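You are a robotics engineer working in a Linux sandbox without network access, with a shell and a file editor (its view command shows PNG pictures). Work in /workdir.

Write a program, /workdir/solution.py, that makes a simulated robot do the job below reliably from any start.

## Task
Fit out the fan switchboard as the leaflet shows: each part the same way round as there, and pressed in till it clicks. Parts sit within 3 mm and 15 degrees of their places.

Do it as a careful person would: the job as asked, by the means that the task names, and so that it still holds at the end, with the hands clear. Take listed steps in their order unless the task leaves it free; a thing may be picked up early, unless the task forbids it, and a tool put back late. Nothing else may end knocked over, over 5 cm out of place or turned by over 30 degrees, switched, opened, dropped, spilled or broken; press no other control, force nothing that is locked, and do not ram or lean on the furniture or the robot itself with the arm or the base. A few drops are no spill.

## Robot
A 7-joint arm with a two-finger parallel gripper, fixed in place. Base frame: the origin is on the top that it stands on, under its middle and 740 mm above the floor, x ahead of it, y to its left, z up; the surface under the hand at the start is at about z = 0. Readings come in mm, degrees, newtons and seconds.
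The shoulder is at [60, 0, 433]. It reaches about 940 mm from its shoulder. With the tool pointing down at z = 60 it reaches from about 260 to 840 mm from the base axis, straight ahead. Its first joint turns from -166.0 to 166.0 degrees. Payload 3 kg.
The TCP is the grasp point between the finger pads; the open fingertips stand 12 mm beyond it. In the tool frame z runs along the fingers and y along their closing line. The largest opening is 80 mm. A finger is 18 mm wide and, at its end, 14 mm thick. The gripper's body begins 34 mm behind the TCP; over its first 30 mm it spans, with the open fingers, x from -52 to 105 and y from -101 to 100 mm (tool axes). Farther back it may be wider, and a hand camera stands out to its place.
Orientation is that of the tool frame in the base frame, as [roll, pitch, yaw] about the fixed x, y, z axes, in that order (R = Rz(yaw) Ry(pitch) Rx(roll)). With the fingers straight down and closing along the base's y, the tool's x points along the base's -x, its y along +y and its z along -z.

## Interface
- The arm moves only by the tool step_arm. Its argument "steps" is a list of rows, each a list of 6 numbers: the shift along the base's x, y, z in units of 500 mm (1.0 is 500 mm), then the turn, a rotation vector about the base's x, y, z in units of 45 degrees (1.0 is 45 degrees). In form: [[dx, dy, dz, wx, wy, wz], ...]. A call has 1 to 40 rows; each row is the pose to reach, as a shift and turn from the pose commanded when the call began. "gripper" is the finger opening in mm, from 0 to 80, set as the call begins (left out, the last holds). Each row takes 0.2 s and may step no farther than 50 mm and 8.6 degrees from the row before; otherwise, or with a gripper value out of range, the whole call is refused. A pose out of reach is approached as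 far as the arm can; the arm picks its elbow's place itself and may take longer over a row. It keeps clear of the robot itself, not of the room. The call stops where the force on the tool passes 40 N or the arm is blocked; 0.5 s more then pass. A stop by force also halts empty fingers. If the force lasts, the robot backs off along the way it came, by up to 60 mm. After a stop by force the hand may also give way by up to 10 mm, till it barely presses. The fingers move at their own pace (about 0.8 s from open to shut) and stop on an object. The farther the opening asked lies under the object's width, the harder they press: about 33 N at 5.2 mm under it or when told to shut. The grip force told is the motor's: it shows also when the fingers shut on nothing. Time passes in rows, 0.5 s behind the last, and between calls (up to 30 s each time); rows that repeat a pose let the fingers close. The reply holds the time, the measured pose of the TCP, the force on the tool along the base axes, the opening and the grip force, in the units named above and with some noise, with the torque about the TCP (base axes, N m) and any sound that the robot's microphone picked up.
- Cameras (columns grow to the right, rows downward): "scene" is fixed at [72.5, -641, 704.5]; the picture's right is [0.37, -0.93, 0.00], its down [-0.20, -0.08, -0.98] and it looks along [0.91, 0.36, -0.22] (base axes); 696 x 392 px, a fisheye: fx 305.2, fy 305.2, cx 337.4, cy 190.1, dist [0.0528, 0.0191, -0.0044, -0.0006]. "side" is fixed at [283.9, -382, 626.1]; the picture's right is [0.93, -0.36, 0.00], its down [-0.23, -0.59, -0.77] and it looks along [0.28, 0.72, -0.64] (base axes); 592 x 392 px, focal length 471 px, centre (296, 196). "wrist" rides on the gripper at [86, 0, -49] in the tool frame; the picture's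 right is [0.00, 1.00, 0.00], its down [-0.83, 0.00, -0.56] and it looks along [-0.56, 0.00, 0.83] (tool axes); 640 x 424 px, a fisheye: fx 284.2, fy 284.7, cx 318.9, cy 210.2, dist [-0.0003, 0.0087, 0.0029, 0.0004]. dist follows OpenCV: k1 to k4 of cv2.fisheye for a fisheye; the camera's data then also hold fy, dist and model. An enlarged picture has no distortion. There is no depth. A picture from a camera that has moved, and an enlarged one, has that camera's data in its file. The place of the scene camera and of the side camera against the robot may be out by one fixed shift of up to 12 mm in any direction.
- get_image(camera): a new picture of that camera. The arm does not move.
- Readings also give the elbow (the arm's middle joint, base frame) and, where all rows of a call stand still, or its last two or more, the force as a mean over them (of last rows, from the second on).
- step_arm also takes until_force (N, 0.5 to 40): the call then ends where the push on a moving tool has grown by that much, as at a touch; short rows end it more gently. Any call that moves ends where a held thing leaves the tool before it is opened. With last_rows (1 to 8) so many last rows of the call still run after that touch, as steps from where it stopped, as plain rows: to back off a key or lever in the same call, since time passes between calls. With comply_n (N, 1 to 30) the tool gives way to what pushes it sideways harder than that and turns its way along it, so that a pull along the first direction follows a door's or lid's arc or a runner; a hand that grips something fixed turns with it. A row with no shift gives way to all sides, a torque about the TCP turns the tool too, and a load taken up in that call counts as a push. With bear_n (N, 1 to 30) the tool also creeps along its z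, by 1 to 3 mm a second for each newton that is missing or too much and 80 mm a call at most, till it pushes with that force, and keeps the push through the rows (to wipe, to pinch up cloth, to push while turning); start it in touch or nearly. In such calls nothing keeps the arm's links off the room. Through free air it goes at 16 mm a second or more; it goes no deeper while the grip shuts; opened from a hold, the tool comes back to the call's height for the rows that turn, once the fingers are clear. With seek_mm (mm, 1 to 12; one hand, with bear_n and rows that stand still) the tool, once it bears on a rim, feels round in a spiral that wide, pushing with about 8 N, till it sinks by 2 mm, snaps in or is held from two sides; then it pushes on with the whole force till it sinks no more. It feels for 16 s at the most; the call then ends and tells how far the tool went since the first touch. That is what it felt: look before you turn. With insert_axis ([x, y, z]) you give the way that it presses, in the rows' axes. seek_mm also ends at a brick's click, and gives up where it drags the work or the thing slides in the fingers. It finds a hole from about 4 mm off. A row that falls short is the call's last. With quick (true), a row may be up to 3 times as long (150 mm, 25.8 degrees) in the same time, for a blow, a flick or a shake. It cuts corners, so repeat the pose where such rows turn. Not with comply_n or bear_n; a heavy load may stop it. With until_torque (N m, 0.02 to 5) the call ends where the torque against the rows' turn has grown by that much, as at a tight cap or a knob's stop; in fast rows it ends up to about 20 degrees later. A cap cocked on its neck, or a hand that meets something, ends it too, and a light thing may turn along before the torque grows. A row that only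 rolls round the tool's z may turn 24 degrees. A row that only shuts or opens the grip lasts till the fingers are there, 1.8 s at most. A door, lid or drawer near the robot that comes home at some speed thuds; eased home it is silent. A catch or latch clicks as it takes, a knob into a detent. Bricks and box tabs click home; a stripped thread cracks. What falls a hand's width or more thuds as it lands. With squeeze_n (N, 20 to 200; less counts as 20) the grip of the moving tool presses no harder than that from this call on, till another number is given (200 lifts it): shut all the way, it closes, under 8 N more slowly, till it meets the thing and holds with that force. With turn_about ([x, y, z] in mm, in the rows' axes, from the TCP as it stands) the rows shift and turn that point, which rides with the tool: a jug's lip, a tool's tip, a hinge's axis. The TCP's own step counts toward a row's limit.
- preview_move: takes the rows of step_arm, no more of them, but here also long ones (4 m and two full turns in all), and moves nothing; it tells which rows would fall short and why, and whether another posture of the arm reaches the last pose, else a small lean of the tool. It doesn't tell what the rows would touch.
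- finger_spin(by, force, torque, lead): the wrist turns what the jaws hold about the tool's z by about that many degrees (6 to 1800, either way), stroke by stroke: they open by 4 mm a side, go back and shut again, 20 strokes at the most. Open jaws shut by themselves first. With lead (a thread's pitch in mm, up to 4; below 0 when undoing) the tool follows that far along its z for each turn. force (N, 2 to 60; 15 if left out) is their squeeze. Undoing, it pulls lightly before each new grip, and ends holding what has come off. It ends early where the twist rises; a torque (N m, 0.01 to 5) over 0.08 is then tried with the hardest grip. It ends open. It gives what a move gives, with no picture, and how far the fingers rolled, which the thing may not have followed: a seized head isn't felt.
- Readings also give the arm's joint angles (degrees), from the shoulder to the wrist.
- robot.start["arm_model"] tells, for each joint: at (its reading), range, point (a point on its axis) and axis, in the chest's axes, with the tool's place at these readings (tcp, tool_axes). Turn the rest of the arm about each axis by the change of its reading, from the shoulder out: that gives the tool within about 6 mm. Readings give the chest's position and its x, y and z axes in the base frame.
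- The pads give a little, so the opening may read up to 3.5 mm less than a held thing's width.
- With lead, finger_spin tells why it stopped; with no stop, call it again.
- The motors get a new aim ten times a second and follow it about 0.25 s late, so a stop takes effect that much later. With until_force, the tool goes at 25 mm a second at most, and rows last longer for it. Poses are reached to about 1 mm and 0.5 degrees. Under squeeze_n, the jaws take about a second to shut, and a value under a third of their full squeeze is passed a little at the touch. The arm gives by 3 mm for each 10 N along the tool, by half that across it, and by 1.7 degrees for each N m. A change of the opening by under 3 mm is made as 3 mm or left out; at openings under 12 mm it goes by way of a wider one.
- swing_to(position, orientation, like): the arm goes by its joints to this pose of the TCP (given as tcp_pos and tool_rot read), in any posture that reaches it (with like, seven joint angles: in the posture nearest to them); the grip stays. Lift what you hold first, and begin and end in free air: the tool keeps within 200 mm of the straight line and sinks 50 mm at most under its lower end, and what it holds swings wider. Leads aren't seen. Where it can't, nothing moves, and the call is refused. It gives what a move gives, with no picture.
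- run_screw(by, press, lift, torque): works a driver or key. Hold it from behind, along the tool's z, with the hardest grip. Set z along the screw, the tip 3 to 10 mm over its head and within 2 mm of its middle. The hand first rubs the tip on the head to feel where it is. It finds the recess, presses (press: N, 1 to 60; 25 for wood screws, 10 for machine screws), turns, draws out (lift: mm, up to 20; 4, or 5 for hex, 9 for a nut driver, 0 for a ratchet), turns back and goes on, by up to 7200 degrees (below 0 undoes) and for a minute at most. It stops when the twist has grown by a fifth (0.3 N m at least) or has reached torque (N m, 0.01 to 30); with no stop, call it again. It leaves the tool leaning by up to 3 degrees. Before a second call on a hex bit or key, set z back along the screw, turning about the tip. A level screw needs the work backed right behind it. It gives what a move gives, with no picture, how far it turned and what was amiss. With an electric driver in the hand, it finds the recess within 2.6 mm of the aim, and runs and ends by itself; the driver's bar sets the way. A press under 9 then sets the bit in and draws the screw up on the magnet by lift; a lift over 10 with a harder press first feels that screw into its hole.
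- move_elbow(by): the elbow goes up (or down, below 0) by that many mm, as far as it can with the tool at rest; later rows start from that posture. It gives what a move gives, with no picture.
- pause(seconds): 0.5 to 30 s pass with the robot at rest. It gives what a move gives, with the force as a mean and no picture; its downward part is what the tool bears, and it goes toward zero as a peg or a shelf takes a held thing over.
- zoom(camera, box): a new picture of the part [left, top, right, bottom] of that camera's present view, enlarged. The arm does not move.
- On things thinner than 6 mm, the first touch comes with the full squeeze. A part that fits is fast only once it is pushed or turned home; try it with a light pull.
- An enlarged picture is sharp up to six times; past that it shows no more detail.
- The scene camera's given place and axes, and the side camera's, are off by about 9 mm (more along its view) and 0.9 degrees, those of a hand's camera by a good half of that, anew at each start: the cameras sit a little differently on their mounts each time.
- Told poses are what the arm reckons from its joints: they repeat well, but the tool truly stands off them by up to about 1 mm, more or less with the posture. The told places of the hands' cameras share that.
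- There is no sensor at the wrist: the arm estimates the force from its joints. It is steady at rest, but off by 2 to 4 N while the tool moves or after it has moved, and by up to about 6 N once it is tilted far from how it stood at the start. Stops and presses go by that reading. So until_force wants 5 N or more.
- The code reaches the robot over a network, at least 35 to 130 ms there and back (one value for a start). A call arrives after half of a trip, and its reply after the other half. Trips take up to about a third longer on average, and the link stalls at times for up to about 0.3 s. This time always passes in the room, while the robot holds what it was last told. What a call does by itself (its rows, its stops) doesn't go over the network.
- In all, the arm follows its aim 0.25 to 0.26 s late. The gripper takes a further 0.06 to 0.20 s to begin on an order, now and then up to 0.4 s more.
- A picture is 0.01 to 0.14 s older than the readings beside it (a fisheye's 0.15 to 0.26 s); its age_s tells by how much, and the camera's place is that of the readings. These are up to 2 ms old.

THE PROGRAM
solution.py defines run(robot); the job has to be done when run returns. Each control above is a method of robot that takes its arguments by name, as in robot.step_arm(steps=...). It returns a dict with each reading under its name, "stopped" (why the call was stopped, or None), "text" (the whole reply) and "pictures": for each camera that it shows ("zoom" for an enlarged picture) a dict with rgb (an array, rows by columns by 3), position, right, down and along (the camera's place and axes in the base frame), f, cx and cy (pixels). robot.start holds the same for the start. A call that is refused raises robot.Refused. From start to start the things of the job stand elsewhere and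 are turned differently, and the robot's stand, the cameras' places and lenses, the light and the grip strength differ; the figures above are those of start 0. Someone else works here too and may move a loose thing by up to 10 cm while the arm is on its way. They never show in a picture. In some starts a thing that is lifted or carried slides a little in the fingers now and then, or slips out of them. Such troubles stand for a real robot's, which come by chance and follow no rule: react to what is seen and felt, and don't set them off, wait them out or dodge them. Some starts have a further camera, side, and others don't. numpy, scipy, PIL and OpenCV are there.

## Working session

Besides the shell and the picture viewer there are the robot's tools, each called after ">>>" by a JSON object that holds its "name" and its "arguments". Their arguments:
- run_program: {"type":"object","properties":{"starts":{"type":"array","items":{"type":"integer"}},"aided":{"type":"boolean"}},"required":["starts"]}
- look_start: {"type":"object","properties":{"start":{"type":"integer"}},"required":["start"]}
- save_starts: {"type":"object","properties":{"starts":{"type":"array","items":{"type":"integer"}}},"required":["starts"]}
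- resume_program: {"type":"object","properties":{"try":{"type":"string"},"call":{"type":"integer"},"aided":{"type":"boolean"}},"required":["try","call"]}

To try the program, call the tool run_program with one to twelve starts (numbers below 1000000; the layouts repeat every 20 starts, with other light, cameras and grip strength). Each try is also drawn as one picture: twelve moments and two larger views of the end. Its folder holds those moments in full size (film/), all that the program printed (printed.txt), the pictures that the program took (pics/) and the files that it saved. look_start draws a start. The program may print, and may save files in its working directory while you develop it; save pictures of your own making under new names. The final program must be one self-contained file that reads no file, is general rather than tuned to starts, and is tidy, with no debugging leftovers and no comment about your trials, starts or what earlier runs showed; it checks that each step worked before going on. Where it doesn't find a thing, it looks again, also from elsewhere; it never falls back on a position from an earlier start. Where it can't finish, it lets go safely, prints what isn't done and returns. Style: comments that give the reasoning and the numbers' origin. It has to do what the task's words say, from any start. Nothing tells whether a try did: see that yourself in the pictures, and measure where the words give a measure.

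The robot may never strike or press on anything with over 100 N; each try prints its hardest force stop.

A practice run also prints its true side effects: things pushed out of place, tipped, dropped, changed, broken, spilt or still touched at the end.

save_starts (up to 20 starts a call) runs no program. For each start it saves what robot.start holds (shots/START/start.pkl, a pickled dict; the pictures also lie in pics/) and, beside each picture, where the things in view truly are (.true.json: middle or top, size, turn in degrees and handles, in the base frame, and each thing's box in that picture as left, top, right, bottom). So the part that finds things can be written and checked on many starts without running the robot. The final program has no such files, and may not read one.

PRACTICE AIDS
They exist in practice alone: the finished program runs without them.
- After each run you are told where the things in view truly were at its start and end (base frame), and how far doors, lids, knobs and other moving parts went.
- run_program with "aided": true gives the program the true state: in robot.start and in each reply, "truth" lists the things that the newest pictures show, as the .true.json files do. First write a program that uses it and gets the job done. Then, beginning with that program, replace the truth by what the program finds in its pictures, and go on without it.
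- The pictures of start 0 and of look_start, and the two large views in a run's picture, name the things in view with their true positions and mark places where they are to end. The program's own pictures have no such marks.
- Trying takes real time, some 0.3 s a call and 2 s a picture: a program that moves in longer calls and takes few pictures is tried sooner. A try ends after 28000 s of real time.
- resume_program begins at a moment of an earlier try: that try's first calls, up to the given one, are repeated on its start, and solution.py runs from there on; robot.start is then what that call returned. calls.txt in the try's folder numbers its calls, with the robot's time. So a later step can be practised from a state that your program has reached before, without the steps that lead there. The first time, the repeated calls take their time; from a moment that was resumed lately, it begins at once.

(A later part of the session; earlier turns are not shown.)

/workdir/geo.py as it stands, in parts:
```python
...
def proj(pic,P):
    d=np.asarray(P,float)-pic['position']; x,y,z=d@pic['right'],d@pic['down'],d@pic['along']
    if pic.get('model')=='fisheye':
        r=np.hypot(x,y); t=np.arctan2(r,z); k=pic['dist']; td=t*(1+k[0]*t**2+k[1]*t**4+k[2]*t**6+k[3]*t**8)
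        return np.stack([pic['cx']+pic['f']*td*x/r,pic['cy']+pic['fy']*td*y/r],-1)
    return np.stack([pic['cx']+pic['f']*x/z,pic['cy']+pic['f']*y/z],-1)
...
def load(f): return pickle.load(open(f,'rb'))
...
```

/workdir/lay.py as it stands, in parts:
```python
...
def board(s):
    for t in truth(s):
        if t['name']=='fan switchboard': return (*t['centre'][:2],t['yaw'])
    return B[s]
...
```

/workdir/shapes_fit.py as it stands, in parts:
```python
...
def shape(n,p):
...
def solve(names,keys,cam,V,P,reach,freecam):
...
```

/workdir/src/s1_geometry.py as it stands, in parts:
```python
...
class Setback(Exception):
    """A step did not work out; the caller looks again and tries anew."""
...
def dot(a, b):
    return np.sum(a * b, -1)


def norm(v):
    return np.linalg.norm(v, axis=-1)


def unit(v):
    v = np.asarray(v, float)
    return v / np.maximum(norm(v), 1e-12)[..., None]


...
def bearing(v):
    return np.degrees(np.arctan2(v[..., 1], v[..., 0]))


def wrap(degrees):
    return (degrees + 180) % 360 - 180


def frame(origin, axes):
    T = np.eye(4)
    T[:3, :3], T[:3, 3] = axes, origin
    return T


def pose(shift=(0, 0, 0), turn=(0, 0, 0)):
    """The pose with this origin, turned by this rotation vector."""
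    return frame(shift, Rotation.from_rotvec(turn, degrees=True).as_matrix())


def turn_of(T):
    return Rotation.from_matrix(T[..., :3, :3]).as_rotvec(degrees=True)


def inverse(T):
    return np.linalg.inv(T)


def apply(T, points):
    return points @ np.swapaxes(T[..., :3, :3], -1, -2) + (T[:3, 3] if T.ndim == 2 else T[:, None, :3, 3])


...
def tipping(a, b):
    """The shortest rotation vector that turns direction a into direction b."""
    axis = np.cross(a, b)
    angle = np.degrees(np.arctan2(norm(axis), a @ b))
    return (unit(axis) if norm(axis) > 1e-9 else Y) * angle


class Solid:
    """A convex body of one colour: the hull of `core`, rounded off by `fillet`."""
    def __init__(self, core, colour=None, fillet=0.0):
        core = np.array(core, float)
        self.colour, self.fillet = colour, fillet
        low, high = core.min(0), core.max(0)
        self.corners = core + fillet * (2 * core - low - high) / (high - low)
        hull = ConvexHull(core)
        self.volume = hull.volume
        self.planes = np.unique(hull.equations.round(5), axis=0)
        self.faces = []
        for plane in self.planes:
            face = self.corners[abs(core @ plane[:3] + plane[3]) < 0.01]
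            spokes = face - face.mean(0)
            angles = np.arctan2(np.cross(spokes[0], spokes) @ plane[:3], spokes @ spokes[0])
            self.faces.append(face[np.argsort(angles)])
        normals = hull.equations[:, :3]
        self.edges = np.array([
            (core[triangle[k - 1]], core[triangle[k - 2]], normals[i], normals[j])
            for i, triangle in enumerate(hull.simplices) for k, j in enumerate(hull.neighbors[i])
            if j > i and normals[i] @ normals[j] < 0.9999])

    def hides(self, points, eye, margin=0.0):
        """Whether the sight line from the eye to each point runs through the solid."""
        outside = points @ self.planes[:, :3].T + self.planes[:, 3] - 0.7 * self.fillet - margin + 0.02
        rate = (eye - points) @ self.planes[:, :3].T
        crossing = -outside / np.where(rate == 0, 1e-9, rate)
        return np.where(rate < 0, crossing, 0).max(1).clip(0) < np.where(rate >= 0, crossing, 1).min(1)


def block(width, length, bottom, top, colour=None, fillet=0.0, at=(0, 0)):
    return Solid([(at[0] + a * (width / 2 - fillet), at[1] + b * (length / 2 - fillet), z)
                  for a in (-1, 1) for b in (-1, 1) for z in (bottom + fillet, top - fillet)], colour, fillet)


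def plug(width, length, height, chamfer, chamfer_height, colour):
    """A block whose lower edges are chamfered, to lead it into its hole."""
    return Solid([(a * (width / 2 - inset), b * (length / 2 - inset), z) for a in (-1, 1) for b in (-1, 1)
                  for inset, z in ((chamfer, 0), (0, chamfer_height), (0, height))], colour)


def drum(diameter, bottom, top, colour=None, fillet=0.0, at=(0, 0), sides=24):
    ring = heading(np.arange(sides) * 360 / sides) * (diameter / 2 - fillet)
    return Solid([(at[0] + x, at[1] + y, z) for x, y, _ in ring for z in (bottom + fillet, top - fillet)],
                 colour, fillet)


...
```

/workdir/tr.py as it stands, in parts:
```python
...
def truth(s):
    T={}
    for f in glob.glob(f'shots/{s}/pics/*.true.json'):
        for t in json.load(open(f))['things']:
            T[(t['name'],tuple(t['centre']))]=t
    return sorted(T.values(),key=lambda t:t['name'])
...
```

View /workdir/v/a.png

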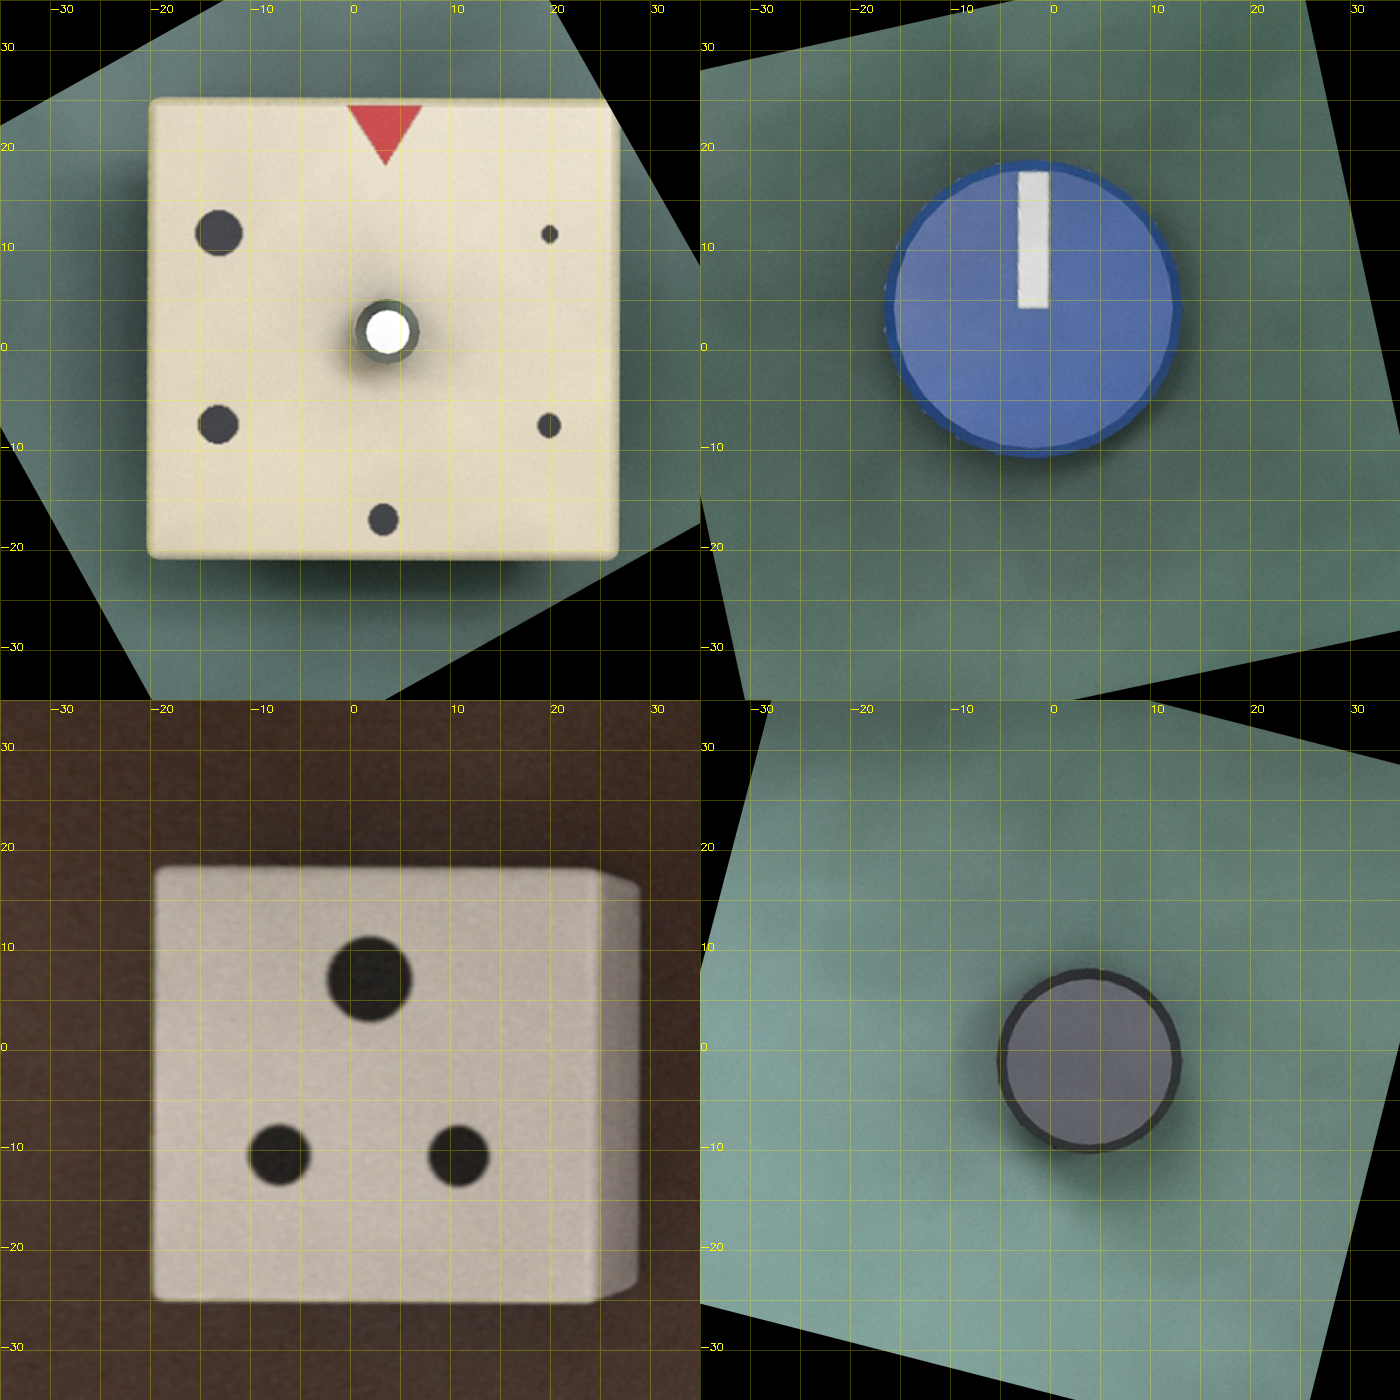

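```bash
cd /workdir && cat > src/s2_models.py <<'EOF'
# ---------------------------------------------------------------- the things
# Sizes are measured on close-up pictures. A part's frame has its origin in the
# middle of its foot, z toward its face, and x and y as the board's when fitted.

class Kind:
    """The shape of a part, and how it is held and told apart from its turned twins.

    grip:  height of the middle of the band that the pads take
    skirt: height of that band's lower edge; the fingertips must stay above it
    turns: turns about z that leave the outline the same
    marks: painted patches that show which way round it is
    """

    def __init__(self, name, solids, grip, skirt, turns, marks=()):
        self.name, self.solids, self.marks = name, solids, list(marks)
        self.grip, self.skirt, self.turns = grip, skirt, list(turns)
        self.round = len(self.turns) > 4
        self.corners = np.vstack([solid.corners for solid in solids])
        self.middle = np.average([solid.corners.mean(0) for solid in solids], 0, [s.volume for s in solids])
        self.radius = norm(self.corners - self.middle).max()
        # The ways it can lie, each as the direction that then points down: upright
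        # first, then on a side, on an end and on its face.
        planes = ConvexHull(self.corners).equations
        self.downs = []
        for down in (-Z, X, -X, Y, -Y, Z + 0.2 * X)[:6 if marks else 6]:
            for _ in range(5):
                rate = planes[:, :3] @ down
                way = -(planes[:, :3] @ self.middle + planes[:, 3]) / np.maximum(rate, 1e-6)
                down = planes[np.argmin(way), :3]
            if all(down @ other < 0.98 and not (self.round and abs(down[2] - other[2]) < 0.1)
                   for other in self.downs):
                self.downs.append(down)

    def resting(self, down, spot, yaw):
        """The pose in which it lies with `down` downward and its middle over the spot."""
        T = pose(turn=yaw * Z) @ pose(turn=tipping(down, -Z))
        T[:3, 3] = spot - np.append(apply(T, self.middle)[:2], apply(T, self.corners)[:, 2].min())
        return T


def module(width, colour, fillet=0.8):
    """A dark body that goes into the board, under a flange that stays on top."""
    return [plug(width - 4, 39, 20, 1.5, 3, 'dark'), block(width, 45, 20, 30, colour, fillet)]


def patch(corners, height, colour):
    return Solid([(x, y, height + dz) for x, y in corners for dz in (0, 0.05)], colour)


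SHAFT = drum(6, 30, 40, 'metal', 0.5, sides=12)
ROCKER = Solid([(x, y, z) for x in (-8, 8) for y, z in ((-16.6, 30), (-16.6, 30.3), (15.8, 35), (16.5, 30))], 'white')
HALF_TURNS, QUARTER_TURNS, ANY_TURN = range(0, 360, 180), range(0, 360, 90), range(0, 360, 3)

SWITCH = Kind('white switch', module(23, 'white') + [ROCKER], 25, 20, HALF_TURNS,
              [block(16, 4, 30, 30.05, 'red', at=(0, -19.5))])
INDICATOR = Kind('red indicator', module(23, 'red') + [block(13.7, 26, 30, 34, 'red', 1.0)], 25, 20, HALF_TURNS)
HOLDER = Kind('ivory fuse holder', module(23, 'ivory', 0.3) + [block(12.7, 26.6, 30, 30.05, 'pocket')],
              25, 20, HALF_TURNS)
CARRIER = Kind('green fuse carrier', [plug(12, 26, 10, 1.2, 2.5, 'brass'), block(16, 32, 10, 26, 'green', 1.5)],
               18, 10, HALF_TURNS)
REGULATOR = Kind('cream fan regulator', module(46, 'ivory') + [SHAFT], 25, 20, QUARTER_TURNS,
                 [patch([(-3.6, 21.7), (3.6, 21.7), (0, 16)], 30, 'red')])
DIMMER = Kind('grey dimmer', module(23, 'grey') + [SHAFT], 25, 20, HALF_TURNS)
SOCKET = Kind('white socket', module(46, 'white'), 25, 20, QUARTER_TURNS,
              [drum(size, 30, 30.05, 'dark', at=at, sides=12)
               for size, at in ((9, (0, 10.8)), (6.5, (-9.2, -7.4)), (6.5, (9.2, -7.4)))])
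BLACK_KNOB = Kind('black dimmer knob', [drum(18, 0, 16, 'dark', 1.0)], 8, 0, ANY_TURN)
BLUE_KNOB = Kind('blue regulator knob', [drum(29, 0, 16, 'blue', 1.0)], 8, 0, ANY_TURN,
                 [block(3, 13.5, 16, 16.05, 'white', at=(0, 6.75))])

# The leaflet's steps in their order, with the place of each part's foot in the board's
# frame: origin on the table under its middle, x to the right as in the leaflet, y toward
# the row of switches. The last entry is the step whose part carries this one.
STEPS = [(SWITCH, (-75, 36, 24), None), (SWITCH, (-45, 36, 24), None), (SWITCH, (-15, 36, 24), None),
         (SWITCH, (15, 36, 24), None), (INDICATOR, (45, 36, 24), None), (HOLDER, (75, 36, 24), None),
         (CARRIER, (75, 36, 44), 5), (REGULATOR, (-63, -36, 24), None), (DIMMER, (0, -36, 24), None),
         (SOCKET, (63, -36, 24), None), (BLACK_KNOB, (0, -36, 54), 8), (BLUE_KNOB, (-63, -36, 54), 7)]
KINDS = list(dict.fromkeys(kind for kind, _, _ in STEPS))

BOARD_TOP = 44
BOX = block(220, 160, 0, BOARD_TOP, 'wood')
CLEATS = [block(272, 130, 0, 14), block(190, 212, 0, 14)]
# The sharp lines on the board's top: its rim and its holes, each 0.6 wider than the body it takes.
BOARD_LINES = [block(216, 156, BOARD_TOP - 0.05, BOARD_TOP)] + [
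    block(np.ptp(kind.solids[0].corners[:, 0]) + 0.6, 39.6, BOARD_TOP, BOARD_TOP + 0.05, at=place[:2])
    for kind, place, base in STEPS if base is None]

# The leaflet stands as a wedge; its frame's origin is the middle of its front edge.
LEAFLET_WIDTH, LEAFLET_DEPTH, LEAFLET_HEIGHT = 420, 193, 265
LEAFLET = Solid([(x, y, z) for x in (-LEAFLET_WIDTH / 2, LEAFLET_WIDTH / 2)
                 for y, z in ((0, 0), (LEAFLET_DEPTH, 0), (LEAFLET_DEPTH, LEAFLET_HEIGHT))])

# The plate that the robot stands on, in the base frame, and the pedestal under it.
STAND = [block(345, 347, 68, 100, at=(-22.5, 48.5)), drum(250, 0, 68)]


def hand_solids(opening):
    """The fingers and what stands behind them, in the tool's frame."""
    fingers = [Solid([(a * half_width, side * (opening / 2 + out), z) for a in (-1, 1)
                      for half_width, thickness, z in ((6.5, 12, 12), (9, 14, 9.5), (10.5, 26, -34))
                      for out in (0, thickness)]) for side in (-1, 1)]
    return fingers + HAND_BODY


HAND_BODY = [
    Solid([(a * x, b * 101, z) for a in (-1, 1) for b in (-1, 1)
           for x, z in ((18, -34), (21, -45), (27, -90), (31, -100))]),
    block(24, 25, -86, -49, at=(-40, 0)),
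    Solid([(x, y, z) for y in (-12.5, 12.5)
           for x, z in ((96, -55), (111, -75), (91, -88), (75, -68), (25, -80), (25, -95))]),
    drum(90, -160, -100, sides=12)]
FINGERTIP, PAD_MIDDLE, FULL_OPENING = 12, 3, 80


EOF
sed -i 's/(-Z, X, -X, Y, -Y, Z + 0.2 \* X)\[:6 if marks else 6\]/(-Z, X, -X, Y, -Y, Z + 0.2 * X)/' src/s2_models.py
cat src/s1_geometry.py src/s2_models.py > m.py; python -c "
from m import *
for k in KINDS: print(k.name,k.middle.round(1),round(k.radius),[tuple(d.round(2).tolist()) for d in k.downs])
"
cat > t_col.py <<'EOF'
from m import *; import geo,lay
for s in range(20):
    pic=geo.load(f'shots/{s}/start.pkl')['pictures']['wrist']; x,y,a=lay.board(s); T=pose((x,y,0),a*Z)
    def col(P):
        uv=geo.proj(pic,apply(T,np.array(P,float))).astype(int); ok=(uv[:,0]>0)&(uv[:,0]<640)&(uv[:,1]>0)&(uv[:,1]<424); uv=uv[ok]
        c=np.median(pic['rgb'][uv[:,1],uv[:,0]],0)+8; return np.log([c.mean(),c[0]/c[1],c[2]/c[1]])
    t=col([(x,y,0) for x in range(-300,300,20) for y in (-200,-160,140)])
    w=col([(x,y,44) for x in range(-100,100,10) for y in (-68,0,68)])
    c=col([(x,y,12) for x in range(-70,70,10) for y in (-95,95)])
    l=col([(x,200+y,1.37*y) for x in range(-150,200,10) for y in (10,50,90,130)])
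    print(s,t.round(2),'wood',(w-t).round(2),'cleat',(c-t).round(2),'leaf',(l-t).round(2))
EOF
python t_col.py
```

```text
white switch [ 0.  -0.  14.8] 30 [(0.0, 0.0, -1.0), (0.99, 0.0, -0.12), (-0.99, 0.0, -0.12), (-0.0, 0.98, -0.17), (-0.0, -0.98, -0.17), (-0.0, -0.13, 0.99)]
red indicator [ 0.   0.  14.2] 30 [(0.0, 0.0, -1.0), (0.99, -0.0, -0.12), (-0.99, 0.0, -0.12), (0.0, 0.98, -0.17), (-0.0, -0.98, -0.17), (0.0, 0.0, 1.0)]
ivory fuse holder [ 0.   0.  14.5] 30 [(0.0, 0.0, -1.0), (0.99, -0.0, -0.12), (-0.99, 0.0, -0.12), (0.0, 0.98, -0.17), (-0.0, -0.98, -0.17), (-0.0, -0.0, 1.0)]
green fuse carrier [ 0.   0.  12.7] 22 [(-0.0, -0.0, -1.0), (1.0, -0.0, -0.0), (-1.0, -0.0, -0.0), (0.0, 1.0, -0.0), (0.0, -1.0, 0.0), (-0.0, -0.0, 1.0)]
cream fan regulator [-0.  -0.  13.5] 36 [(0.0, 0.0, -1.0), (0.99, 0.0, -0.12), (-0.99, 0.0, -0.12), (-0.0, 0.98, -0.17), (-0.0, -0.98, -0.17), (0.45, 0.0, 0.89)]
grey dimmer [-0.  -0.  13.9] 30 [(0.0, 0.0, -1.0), (0.99, 0.0, -0.12), (-0.99, 0.0, -0.12), (-0.0, 0.98, -0.17), (-0.0, -0.98, -0.17)]
white socket [ 0.   0.  13.4] 36 [(0.0, 0.0, -1.0), (0.99, -0.0, -0.12), (-0.99, 0.0, -0.12), (0.0, 0.98, -0.17), (-0.0, -0.98, -0.17), (0.0, 0.0, 1.0)]
black dimmer knob [-0. -0.  8.] 12 [(0.0, 0.0, -1.0), (0.99, -0.13, 0.0), (-0.0, 0.0, 1.0)]
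blue regulator knob [-0. -0.  8.] 17 [(0.0, 0.0, -1.0), (0.99, 0.13, -0.0), (-0.0, 0.0, 1.0)]
0 [ 4.64 -0.18 -0.09] wood [-0.39  0.49 -0.07] cleat [-0.35  0.45 -0.09] leaf [0.4  0.2  0.03]
1 [ 4.6  -0.19 -0.12] wood [-0.4   0.49 -0.11] cleat [ 0.02  0.38 -0.26] leaf [ 0.23  0.16 -0.  ]
2 [ 4.49 -0.18 -0.13] wood [-0.3   0.49 -0.05] cleat [-0.39  0.37 -0.26] leaf [0.38 0.18 0.04]
3 [ 4.5  -0.16 -0.18] wood [-0.44  0.48 -0.07] cleat [-0.32  0.43 -0.12] leaf [0.35 0.28 0.03]
4 [ 4.57 -0.22 -0.11] wood [-0.46  0.5  -0.03] cleat [-0.16  0.42 -0.22] leaf [0.51 0.19 0.03]
5 [ 4.61 -0.24 -0.07] wood [-0.34  0.48 -0.05] cleat [-0.29  0.44 -0.13] leaf [0.36 0.17 0.05]
6 [ 4.6  -0.19 -0.09] wood [-0.54  0.41 -0.05] cleat [-0.18  0.2  -0.14] leaf [0.21 0.19 0.01]
7 [ 4.53 -0.25 -0.07] wood [-0.47  0.55 -0.08] cleat [-0.31  0.42 -0.16] leaf [0.36 0.2  0.04]
8 [ 4.5  -0.16 -0.12] wood [-0.41  0.45 -0.02] cleat [-0.13  0.27 -0.11] leaf [0.52 0.26 0.04]
9 [ 4.57 -0.15 -0.18] wood [-0.12  0.46 -0.01] cleat [-0.04  0.48 -0.01] leaf [0.39 0.23 0.04]
10 [ 4.67 -0.18 -0.12] wood [-0.51  0.46 -0.04] cleat [-0.25  0.18 -0.13] leaf [0.3  0.25 0.02]
11 [ 4.59 -0.18 -0.13] wood [-0.36  0.47 -0.03] cleat [-0.16  0.39 -0.21] leaf [0.41 0.13 0.05]
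12 [ 4.84 -0.22 -0.1 ] wood [-0.66  0.48 -0.08] cleat [-0.43  0.2  -0.05] leaf [ 0.32  0.24 -0.  ]
13 [ 4.66 -0.16 -0.14] wood [-0.66  0.5  -0.08] cleat [-0.33  0.44 -0.17] leaf [0.14 0.29 0.01]
14 [ 4.44 -0.21 -0.13] wood [-0.35  0.48 -0.03] cleat [-0.2   0.44 -0.11] leaf [0.45 0.29 0.06]
15 [ 4.56 -0.15 -0.14] wood [-0.38  0.5  -0.1 ] cleat [-0.11  0.24 -0.25] leaf [ 0.32  0.25 -0.01]
16 [ 4.71 -0.2  -0.11] wood [-0.5   0.49 -0.04] cleat [-0.26  0.18 -0.09] leaf [0.31 0.25 0.03]
17 [ 4.31 -0.22 -0.09] wood [-0.19  0.45 -0.01] cleat [ 0.1   0.41 -0.19] leaf [0.25 0.32 0.  ]
18 [ 4.81 -0.26 -0.1 ] wood [-0.27  0.46 -0.03] cleat [-0.32  0.32 -0.02] leaf [ 0.26  0.24 -0.03]
19 [ 4.65 -0.17 -0.11] wood [-0.66  0.39 -0.05] cleat [-0.54  0.19 -0.1 ] leaf [0.12 0.17 0.02]
```

```bash
cd /workdir && cat > src/s3_vision.py <<'EOF'
# ---------------------------------------------------------------- seeing

def camera_pose(picture):
    return frame(picture['position'], np.c_[picture['right'], picture['down'], picture['along']])


def pixels(lens, local):
    """Where points, given in the camera's axes, show in a picture made with this lens."""
    x, y, z = np.moveaxis(local, -1, 0)
    if lens.get('model') == 'fisheye':
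        off_axis = np.hypot(x, y) + 1e-9
        angle = np.arctan2(off_axis, z)
        scale = angle * np.polyval([*lens['dist'][::-1], 1], angle ** 2) / off_axis
    else:
        scale = 1 / np.maximum(z, 1e-3)
    return np.stack([lens['cx'] - 0.5 + lens['f'] * scale * x,
                     lens['cy'] - 0.5 + lens.get('fy', lens['f']) * scale * y], -1)


def shade_of(rgb):
    """Log brightness and the log ratios red : green and blue : green. Against the table's
    own shade these hardly change with exposure, light and colour cast."""
    red, green, blue = np.moveaxis(rgb + 8, -1, 0)
    return np.log(np.stack([(red + green + blue) / 3, red / green, blue / green], -1))


# Shades relative to the table's, from pictures under many lights. For each colour: the ranges
# of brightness, red and blue on faces that look up, then on steep faces.
SHADES = {
    'table': [((-0.6, 0.5), (-0.04, 0.06), (-0.05, 0.03))] * 2,
    'wood': [((-0.9, 0.0), (0.38, 0.6), (-0.15, 0.0)), ((-1.2, -0.2), (0.3, 0.6), (-0.3, 0.0))],
}
SHADE_SLACK = np.array([0.15, 0.03, 0.03])


def misfit(shades, colour, steep=False):
    """How far shades lie outside a colour's range: 0 inside it, 1 at three times the slack or more."""
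    low, high = np.array(SHADES[colour][int(steep)]).T
    excess = np.maximum(low - shades, shades - high).clip(0) / SHADE_SLACK
    return np.minimum(dot(excess, excess) / 9, 1)


class View:
    """A picture of the wrist camera, and where that camera stood."""

    def __init__(self, picture, tool, opening, mount):
        self.picture, self.tool = picture, tool
        self.rgb = cv2.GaussianBlur(picture['rgb'].astype(np.float32), (0, 0), 1.0)
        self.hand = [(solid, tool) for solid in hand_solids(opening)[:3]]
        self.correct(mount)
        # The table's shade is that of the commonest grey-green in the picture.
        shades = shade_of(self.rgb[::4, ::4]).reshape(-1, 3)
        self.table = np.array([4.6, -0.19, -0.12])
        for window in (0.12, 0.06, 0.04):
            alike = (abs(shades - self.table)[:, 1:] < window).all(1) & (shades[:, 0] > 3.6)
            if alike.any():
                self.table = np.median(shades[alike], 0)

    def correct(self, mount):
        """`mount` is the pose, in the tool's frame, by which the camera sits off its told place."""
        self.pose = self.tool @ mount @ inverse(self.tool) @ camera_pose(self.picture)
        self.eye = self.pose[:3, 3]

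    def pixels(self, points):
        return pixels(self.picture, (points - self.eye) @ self.pose[:3, :3])

    def pixel_size(self, point):
        return norm(point - self.eye) / self.picture['f']

    def colours(self, points):
        """The colours seen at a two-dimensional array of points."""
        return cv2.remap(self.rgb, self.pixels(points).astype(np.float32), None, cv2.INTER_CUBIC,
                         borderMode=cv2.BORDER_REPLICATE).clip(0, 255)

    def shades(self, points):
        return shade_of(self.colours(points)) - self.table

    def sees(self, points, blockers=(), margin=1.0):
        """Which points lie in the picture, hidden neither by the hand nor by a (solid, pose) blocker."""
        flat = points.reshape(-1, 3)
        where = self.pixels(flat)
        seen = ((where > 3) & (where < np.array(self.rgb.shape[1::-1]) - 4)).all(1)
        for solid, T in [*self.hand, *blockers]:
            back = inverse(T)
            seen[seen] = ~solid.hides(apply(back, flat[seen]), apply(back, self.eye), margin)
        return seen.reshape(points.shape[:-1])

    def outline(self, solids, T, blockers):
        size = max(np.ptp(solid.corners, axis=0).max() for solid in solids)
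        points, across = outline(solids, apply(inverse(T), self.eye), min(size / 30, 5))
        points, across = apply(T, points), across @ T[:3, :3].T
        seen = self.sees(points, blockers)
        return points[seen], across[seen]

    def contrast(self, points, across, reach):
        """The colour gradient, per pixel and relative to the brightness, along a line across each point."""
        pixel = self.pixel_size(points.mean(0))
        count = int(reach / (0.6 * pixel)) + 2
        offsets = np.arange(-count, count + 1) * 0.6 * pixel
        along = np.cross(across, unit(points - self.eye)) * 2 * pixel
        line = points[:, None] + across[:, None] * offsets[:, None]
        colour = sum(self.colours(line + side * along[:, None]) for side in (-1, 0, 1)) / 3
        gradient = norm(colour[:, 2:] - colour[:, :-2]) / 1.2
        level = ndimage.uniform_filter1d(colour.mean(2), 13, axis=1, mode='nearest')[:, 1:-1]
        return offsets[1:-1], gradient / (level + 25)


FAINT_EDGE = 0.02  # grain stays under this gradient


def nearest_edges(view, points, across, reach):
    """How far across each point the nearest strong edge lies; NaN where there is none."""
    offsets, contrast = view.contrast(points, across, reach)
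    before, here, after = contrast[:, :-2], contrast[:, 1:-1], contrast[:, 2:]
    peaks = (here >= before) & (here > after) & (here > FAINT_EDGE)
    rating = peaks * np.sqrt(here) * np.exp(-1.5 * (offsets[1:-1] / reach) ** 2)
    best = np.arange(len(points)), rating.argmax(1)
    between = (after - before)[best] / (2 * np.maximum((2 * here - before - after)[best], 1e-9))
    return np.where(peaks[best], offsets[1:-1][best[1]] + between * (offsets[1] - offsets[0]), np.nan)


def fit_edges(view, solids, T, spread, pivot=None, blockers=()):
    """Move a model till its edges lie on the picture's. Gives the pose and the share of edges found.

    `spread` tells how far off T may be: three shifts along the pivot frame's axes and three turns
    about them. The three loosest are searched on a grid, since an edge is easily mistaken for a
    parallel one; least squares then settle all six.
    """
    pivot = pose(apply(T, solids[0].corners.mean(0))) if pivot is None else pivot
    spread, change = np.array(spread, float), np.zeros(6)
    fine = max(0.35, 1.2 * view.pixel_size(pivot[:3, 3]))

    def model():
        moved = pivot @ pose(change[:3], change[3:]) @ inverse(pivot) @ T
        points, across = view.outline(solids, moved, blockers)
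        lever = np.radians(np.cross(points - pivot[:3, 3], across))
        return moved, points, across, np.c_[across @ pivot[:3, :3], lever @ pivot[:3, :3]]

    for stage, extent in [('search', 1), ('search', 0.25), ('settle', 4), ('settle', 2.5), ('settle', 2)]:
        _, points, across, effect = model()
        if len(points) < 12:
            return T, 0.0
        if stage == 'search':
            sway = spread * extent * abs(effect).max(0)
            trials = np.zeros((15 ** 3, 6))
            loosest = np.argsort(-sway)[:3]
            trials[:, loosest] = np.mgrid[-1:1:15j, -1:1:15j, -1:1:15j].reshape(3, -1).T * (spread * extent)[loosest]
            shifts = trials @ effect.T
            offsets, contrast = view.contrast(points, across, abs(shifts).max() + fine)
            step = offsets[1] - offsets[0]
            strength = ndimage.maximum_filter1d(contrast / (contrast + 3 * FAINT_EDGE),
                                                1 + 2 * int(sway.max() / 14 / step + 0.5), axis=1)
            scores = strength[np.arange(len(points)), np.rint((shifts - offsets[0]) / step).astype(int)].mean(1)
            far = (change + trials) / np.maximum(spread, 1e-6)
            change = change + trials[np.argmax(scores - 0.02 * dot(far, far))]
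        else:
            found = nearest_edges(view, points, across, extent * fine)
            effect, found = effect[np.isfinite(found)], found[np.isfinite(found)]
            # Points on one edge err together, so all of them count as 30 independent ones.
            prior, step = np.diag(4 / np.maximum(spread, 1e-3) ** 2), np.zeros(6)
            for _ in range(6):
                weight = 30 / len(points) * (2 / fine) ** 2 / (1 + ((found - effect @ step) / (extent * fine / 4)) ** 2)
                step = np.linalg.solve(effect.T * weight @ effect + prior, effect.T * weight @ found - prior @ change)
            change = change + step
    moved, points, across, _ = model()
    if len(points) < 12:
        return T, 0.0
    return moved, np.mean(abs(nearest_edges(view, points, across, 2 * fine)) < fine)


def level_grid(centre, count, cell):
    """A square of points in a level plane; rows run along y and columns along x."""
    steps = (np.arange(count) - count // 2) * cell
    return centre + steps[None, :, None] * X + steps[:, None, None] * Y


def paint(solids, T, eye, grid, cell):
    """The model as the eye sees it against a level grid: a mask for each (colour, steep)."""
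    local_eye = apply(inverse(T), eye)
    canvas, labels = np.zeros(grid.shape[:2], np.uint8), {}
    # The solids are stacked along the part's z, so the farthest along z is painted first.
    for solid in sorted(solids, key=lambda s: -abs(local_eye[2] - np.clip(local_eye[2], *s.span))):
        for plane, face in zip(solid.planes, solid.faces):
            if plane[:3] @ local_eye + plane[3] > 0:
                rays = apply(T, face) - eye
                spots = eye + rays * ((grid[0, 0, 2] - eye[2]) / np.minimum(rays[:, 2], -1e-3))[:, None]
                label = labels.setdefault((solid.colour, T[2, :3] @ plane[:3] < 0.6), len(labels) + 1)
                corners = ((spots - grid[0, 0])[:, :2] / cell * 16).clip(-1e5, 1e5).astype(np.int32)
                cv2.fillConvexPoly(canvas, corners, label, cv2.LINE_8, 4)
    return {key: canvas == label for key, label in labels.items()}


class Patch:
    """The picture's shades on a level grid, for sliding painted models over them."""

    def __init__(self, view, centre, cell, blockers=(), backdrop=('table',), count=128):
        self.view, self.cell, self.grid = view, cell, level_grid(centre, count, cell)
        self.shades, self.seen = view.shades(self.grid), view.sees(self.grid, blockers)
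        # A cell speaks for a model where it has the model's colour, and against it where it has
        # another one, most of all the backdrop's.
        self.backdrop = np.min([misfit(self.shades, colour) for colour in backdrop], 0).clip(0, 0.65)
        self.spectra = {}
        shifts = fft.fftfreq(count, 1 / count) * cell
        self.shifts = shifts[None, :, None] * X + shifts[:, None, None] * Y

    def spectrum(self, key):
        if key not in self.spectra:
            gain = (self.backdrop - misfit(self.shades, *key)) / 0.65 * self.seen
            self.spectra[key] = fft.rfft2(gain.astype(np.float32))
        return self.spectra[key]

    def slide(self, solids, T, reach):
        """Shift a model to its best place: the area that speaks for it, that area's share, the pose."""
        masks = paint(solids, T, self.view.eye, self.grid, self.cell)
        scores = fft.irfft2(sum(self.spectrum(key) * fft.rfft2(mask.astype(np.float32)).conj()
                                for key, mask in masks.items()))
        best = np.unravel_index(np.argmax(np.where(norm(self.shifts) <= reach, scores, -np.inf)), scores.shape)
        area = sum(mask.sum() for mask in masks.values())
        return scores[best] * self.cell ** 2, scores[best] / max(area, 1), pose(self.shifts[best]) @ T


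def board_guesses(view):
    """Rough poses of brown boxes of the board's size in a wide picture, the likeliest first."""
    grid = level_grid(BOARD_TOP * Z, 250, 8)
    brown = (misfit(view.shades(grid), 'wood') < 0.5) & view.sees(grid) & (norm(grid) < 900)
    density = cv2.blur(brown.astype(np.float32), (21, 21))
    guesses = []
    while density.max() > 0.3 and len(guesses) < 4:
        spot = grid[np.unravel_index(density.argmax(), density.shape)]
        density[norm(grid - spot) < 180] = 0
        area = Patch(view, spot, 4)
        guesses.append(max((area.slide([BOX], pose(spot - BOARD_TOP * Z, yaw * Z), 100) for yaw in range(0, 180, 5)),
                           key=lambda guess: guess[0]))
    return [T for _, share, T in sorted(guesses, key=lambda guess: -guess[0]) if share > 0.25]


def fit_board(view, guess):
    """The board's pose from a rough one that may be half a turn off; the holes tell which way round."""
    fits = []
    for turn in HALF_TURNS:
        T, _ = fit_edges(view, BOARD_LINES, guess @ pose(turn=turn * Z), (25, 25, 1, 0.2, 0.2, 8))
        fits.append(fit_edges(view, BOARD_LINES, T, (4, 4, 10, 1, 1, 1)))
    return max(fits, key=lambda fit: fit[1])


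def calibrate(views, board, mount):
    """The camera's mounting error and the board's pose that make all views of the board agree.

    The told mount is off by some 5 mm and half a degree, more than a hole's lead-in forgives.
    The board's size and height are known and views from different sides show the rest.
    """
    for _ in range(2):
        effects, gaps = [], []
        for view in views:
            view.correct(mount)
            seen_at, support = fit_edges(view, BOARD_LINES, board, (10, 10, 10, 1, 1, 1))
            seen_at, support = fit_edges(view, BOARD_LINES, seen_at, (3, 3, 4, 1, 1, 1))
            if support < 0.5:
                continue
            points, across = view.outline(BOARD_LINES, seen_at, ())
            axes, lever = view.tool[:3, :3], np.radians(np.cross(points - view.tool[:3, 3], across))
            board_turn = np.radians(np.cross(points - board[:3, 3], across))[:, 2]
            weight = np.sqrt(10 / len(points)) / 0.3
            effects.append(np.c_[-across @ axes, -lever @ axes, across[:, :2], board_turn] * weight)
            gaps.append(dot(points - apply(board @ inverse(seen_at), points), across) * weight)
        if not gaps:
            raise Setback('the board could not be measured')
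        prior = np.diag([1 / 6] * 3 + [1 / 0.5] * 3 + [1e-3] * 3)
        so_far = np.r_[mount[:3, 3], turn_of(mount), 0, 0, 0]
        step = np.linalg.lstsq(np.vstack([*effects, prior]), np.concatenate([*gaps, -prior @ so_far]), rcond=None)[0]
        mount = pose(step[:3], step[3:6]) @ mount
        board = pose((*step[6:8], 0)) @ board @ pose(turn=step[8] * Z)
    return board, mount


def find_leaflet(view, board):
    """The leaflet's pose, from its pale rim against the table behind the board; None if not seen."""
    half, slope = LEAFLET_WIDTH / 2, LEAFLET_HEIGHT / LEAFLET_DEPTH
    front, side = np.linspace(-half + 8, half - 8, 24), np.linspace(8, 50, 6)
    paper = np.array([(x, 3, 3 * slope) for x in front] + [(s * (half - 5), y, y * slope) for s in (-1, 1) for y in side])
    table = np.array([(x, -6, 0) for x in front] + [(s * (half + 8), y, 0) for s in (-1, 1) for y in side - 12])
    trials = np.array([board @ pose((x, y, 0), yaw * Z)
                       for x in range(-160, 161, 8) for y in range(140, 270, 3) for yaw in range(-12, 13, 2)])
    on_paper = view.shades(apply(trials, paper))
    pale = np.minimum(misfit(on_paper, 'table'), (on_paper[..., 0] / 0.25).clip(0, 1))
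    scores = pale.mean(1) - misfit(view.shades(apply(trials, table)), 'table').mean(1)
    if scores.max() < 0.5:
        return None
    best = trials[scores > scores.max() - 0.03]
    return frame(best[:, :3, 3].mean(0), Rotation.from_matrix(best[:, :3, :3]).mean().as_matrix())


EOF
python - <<'EOF'
import re
s=open('src/s1_geometry.py').read()
s=s.replace("""        hull = ConvexHull(core)
        self.volume""","""        self.span = low[2] - fillet, high[2] + fillet
        hull = ConvexHull(core)
        self.volume""")
open('src/s1_geometry.py','w').write(s)
EOF
cat > t_board.py <<'EOF'
from m import *; import geo,lay,time,tr
for s in range(20):
    st=geo.load(f'shots/{s}/start.pkl'); x,y,a=lay.board(s)
    tool=frame(st['tcp_pos'],Rotation.from_euler('xyz',st['tool_rot'],degrees=True).as_matrix())
    t=time.time(); v=View(st['pictures']['wrist'],tool,80,np.eye(4)); G=board_guesses(v); t1=time.time()
    out=[]
    for g in G:
        T,sup=fit_board(v,g); out.append(((g[:2,3]-(x,y)).round(),(T[:3,3]-(x,y,0)).round(),round(wrap(bearing(T[:3,0])-a)),round(sup,2)))
    B=pose((x,y,0),a*Z); L=find_leaflet(v,B); lt=[t for t in tr.truth(s) if t['name']=='leaflet']
    print(s,out,None if L is None else (apply(L,np.array([0,96.5,0]))[:2].round(),round(bearing(L[:3,0]))),[(l['centre'][:2],l['yaw']) for l in lt],round(t1-t,1),round(time.time()-t1,1))
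EOF
cat src/s[123]*.py > m.py; python t_board.py | sed 's/array//g; s/np.float64//g'
```

```text
0 [(([ 2., -9.]), ([ 5., -4.,  1.]), 0, (0.93)), (([34.,  3.]), ([43., -7.,  0.]), -93, (0.61))] None [] 0.3 1.6
1 [(([ 290., -521.]), ([ 313., -547.,    3.]), 70, (0.65)), (([-10.,  -9.]), ([-7., -1., -1.]), 0, (0.87))] None [] 0.2 1.5
2 [(([ 1., -1.]), ([ 3., -3.,  0.]), 0, (0.99)), (([  41., -105.]), ([ 50., -96.,   0.]), 86, (0.49))] None [] 0.3 1.5
3 [(([-3., -2.]), ([-1., -2.,  3.]), -1, (0.95))] (([569., 388.]), -95) [] 0.2 1.1
4 [] None [] 0.2 0.7
5 [(([-3., -1.]), ([-2., -0.,  3.]), 0, (0.99)), (([ 305., -365.]), ([ 305., -352.,   -1.]), 10, (0.59)), (([ 313., -357.]), ([ 306., -348.,   -1.]), 3, (0.63))] None [] 0.3 1.9
6 [(([-2., 14.]), ([  3.,   9., -10.]), -1, (0.8))] (([ 687., -100.]), -132) [] 0.2 1.2
7 [(([10., -5.]), ([ 9., -2.,  3.]), 1, (0.79))] None [] 0.2 1.1
8 [(([-10.,   3.]), ([ 1.,  4., -3.]), 0, (0.91))] (([ 355., -578.]), 180) [([350.0, -582.0], 180.0)] 0.1 0.9
9 [(([  0., -10.]), ([ 5., -3., -3.]), 0, (0.89))] (([ 612., -144.]), -135) [([606.0, -144.0], -135.0)] 0.1 1.3
10 [(([-4., -7.]), ([-0., -6., -5.]), 0, (0.94))] (([ 654., -170.]), -135) [([650.0, -168.0], -135.0)] 0.3 1.2
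11 [(([-3.,  3.]), ([ 3.,  3., -0.]), 0, (0.99))] None [] 0.3 1.1
12 [(([ 2., -3.]), ([ 11.,  -9., -10.]), 0, (0.95)), (([ -54., -291.]), ([ -61., -303.,    0.]), -178, (0.54))] (([ 345., -526.]), -180) [] 0.2 1.6
13 [(([-3.,  1.]), ([-3., -1.,  5.]), 0, (0.91))] (([ 693., -139.]), -135) [([694.0, -129.0], -135.0)] 0.2 1.2
14 [(([-8.,  5.]), ([-7., -3., -2.]), 0, (0.92))] (([ 639., -167.]), -135) [] 0.2 1.2
15 [(([  4., -11.]), ([ 3., -4., -3.]), 0, (0.96))] (([ 663., -168.]), -135) [([659.0, -164.0], -135.0)] 0.3 1.1
16 [(([0., 2.]), ([  4.,  -2., -10.]), 0, (0.94))] (([643., -93.]), -137) [([644.0, -93.0], -136.0)] 0.3 1.2
17 [(([ 3., -2.]), ([-1., -2.,  5.]), 0, (0.97))] (([518., 424.]), -84) [([513.0, 425.0], -85.0)] 0.1 1.1
18 [(([-2.,  3.]), ([ 2.,  5., -1.]), 0, (0.88))] (([ 345., -570.]), -178) [([337.0, -577.0], -179.0)] 0.1 1.2
19 [(([-4., -2.]), ([ 1., -5., -2.]), 0, (0.97))] (([ 640., -120.]), -135) [] 0.3 1.2
```

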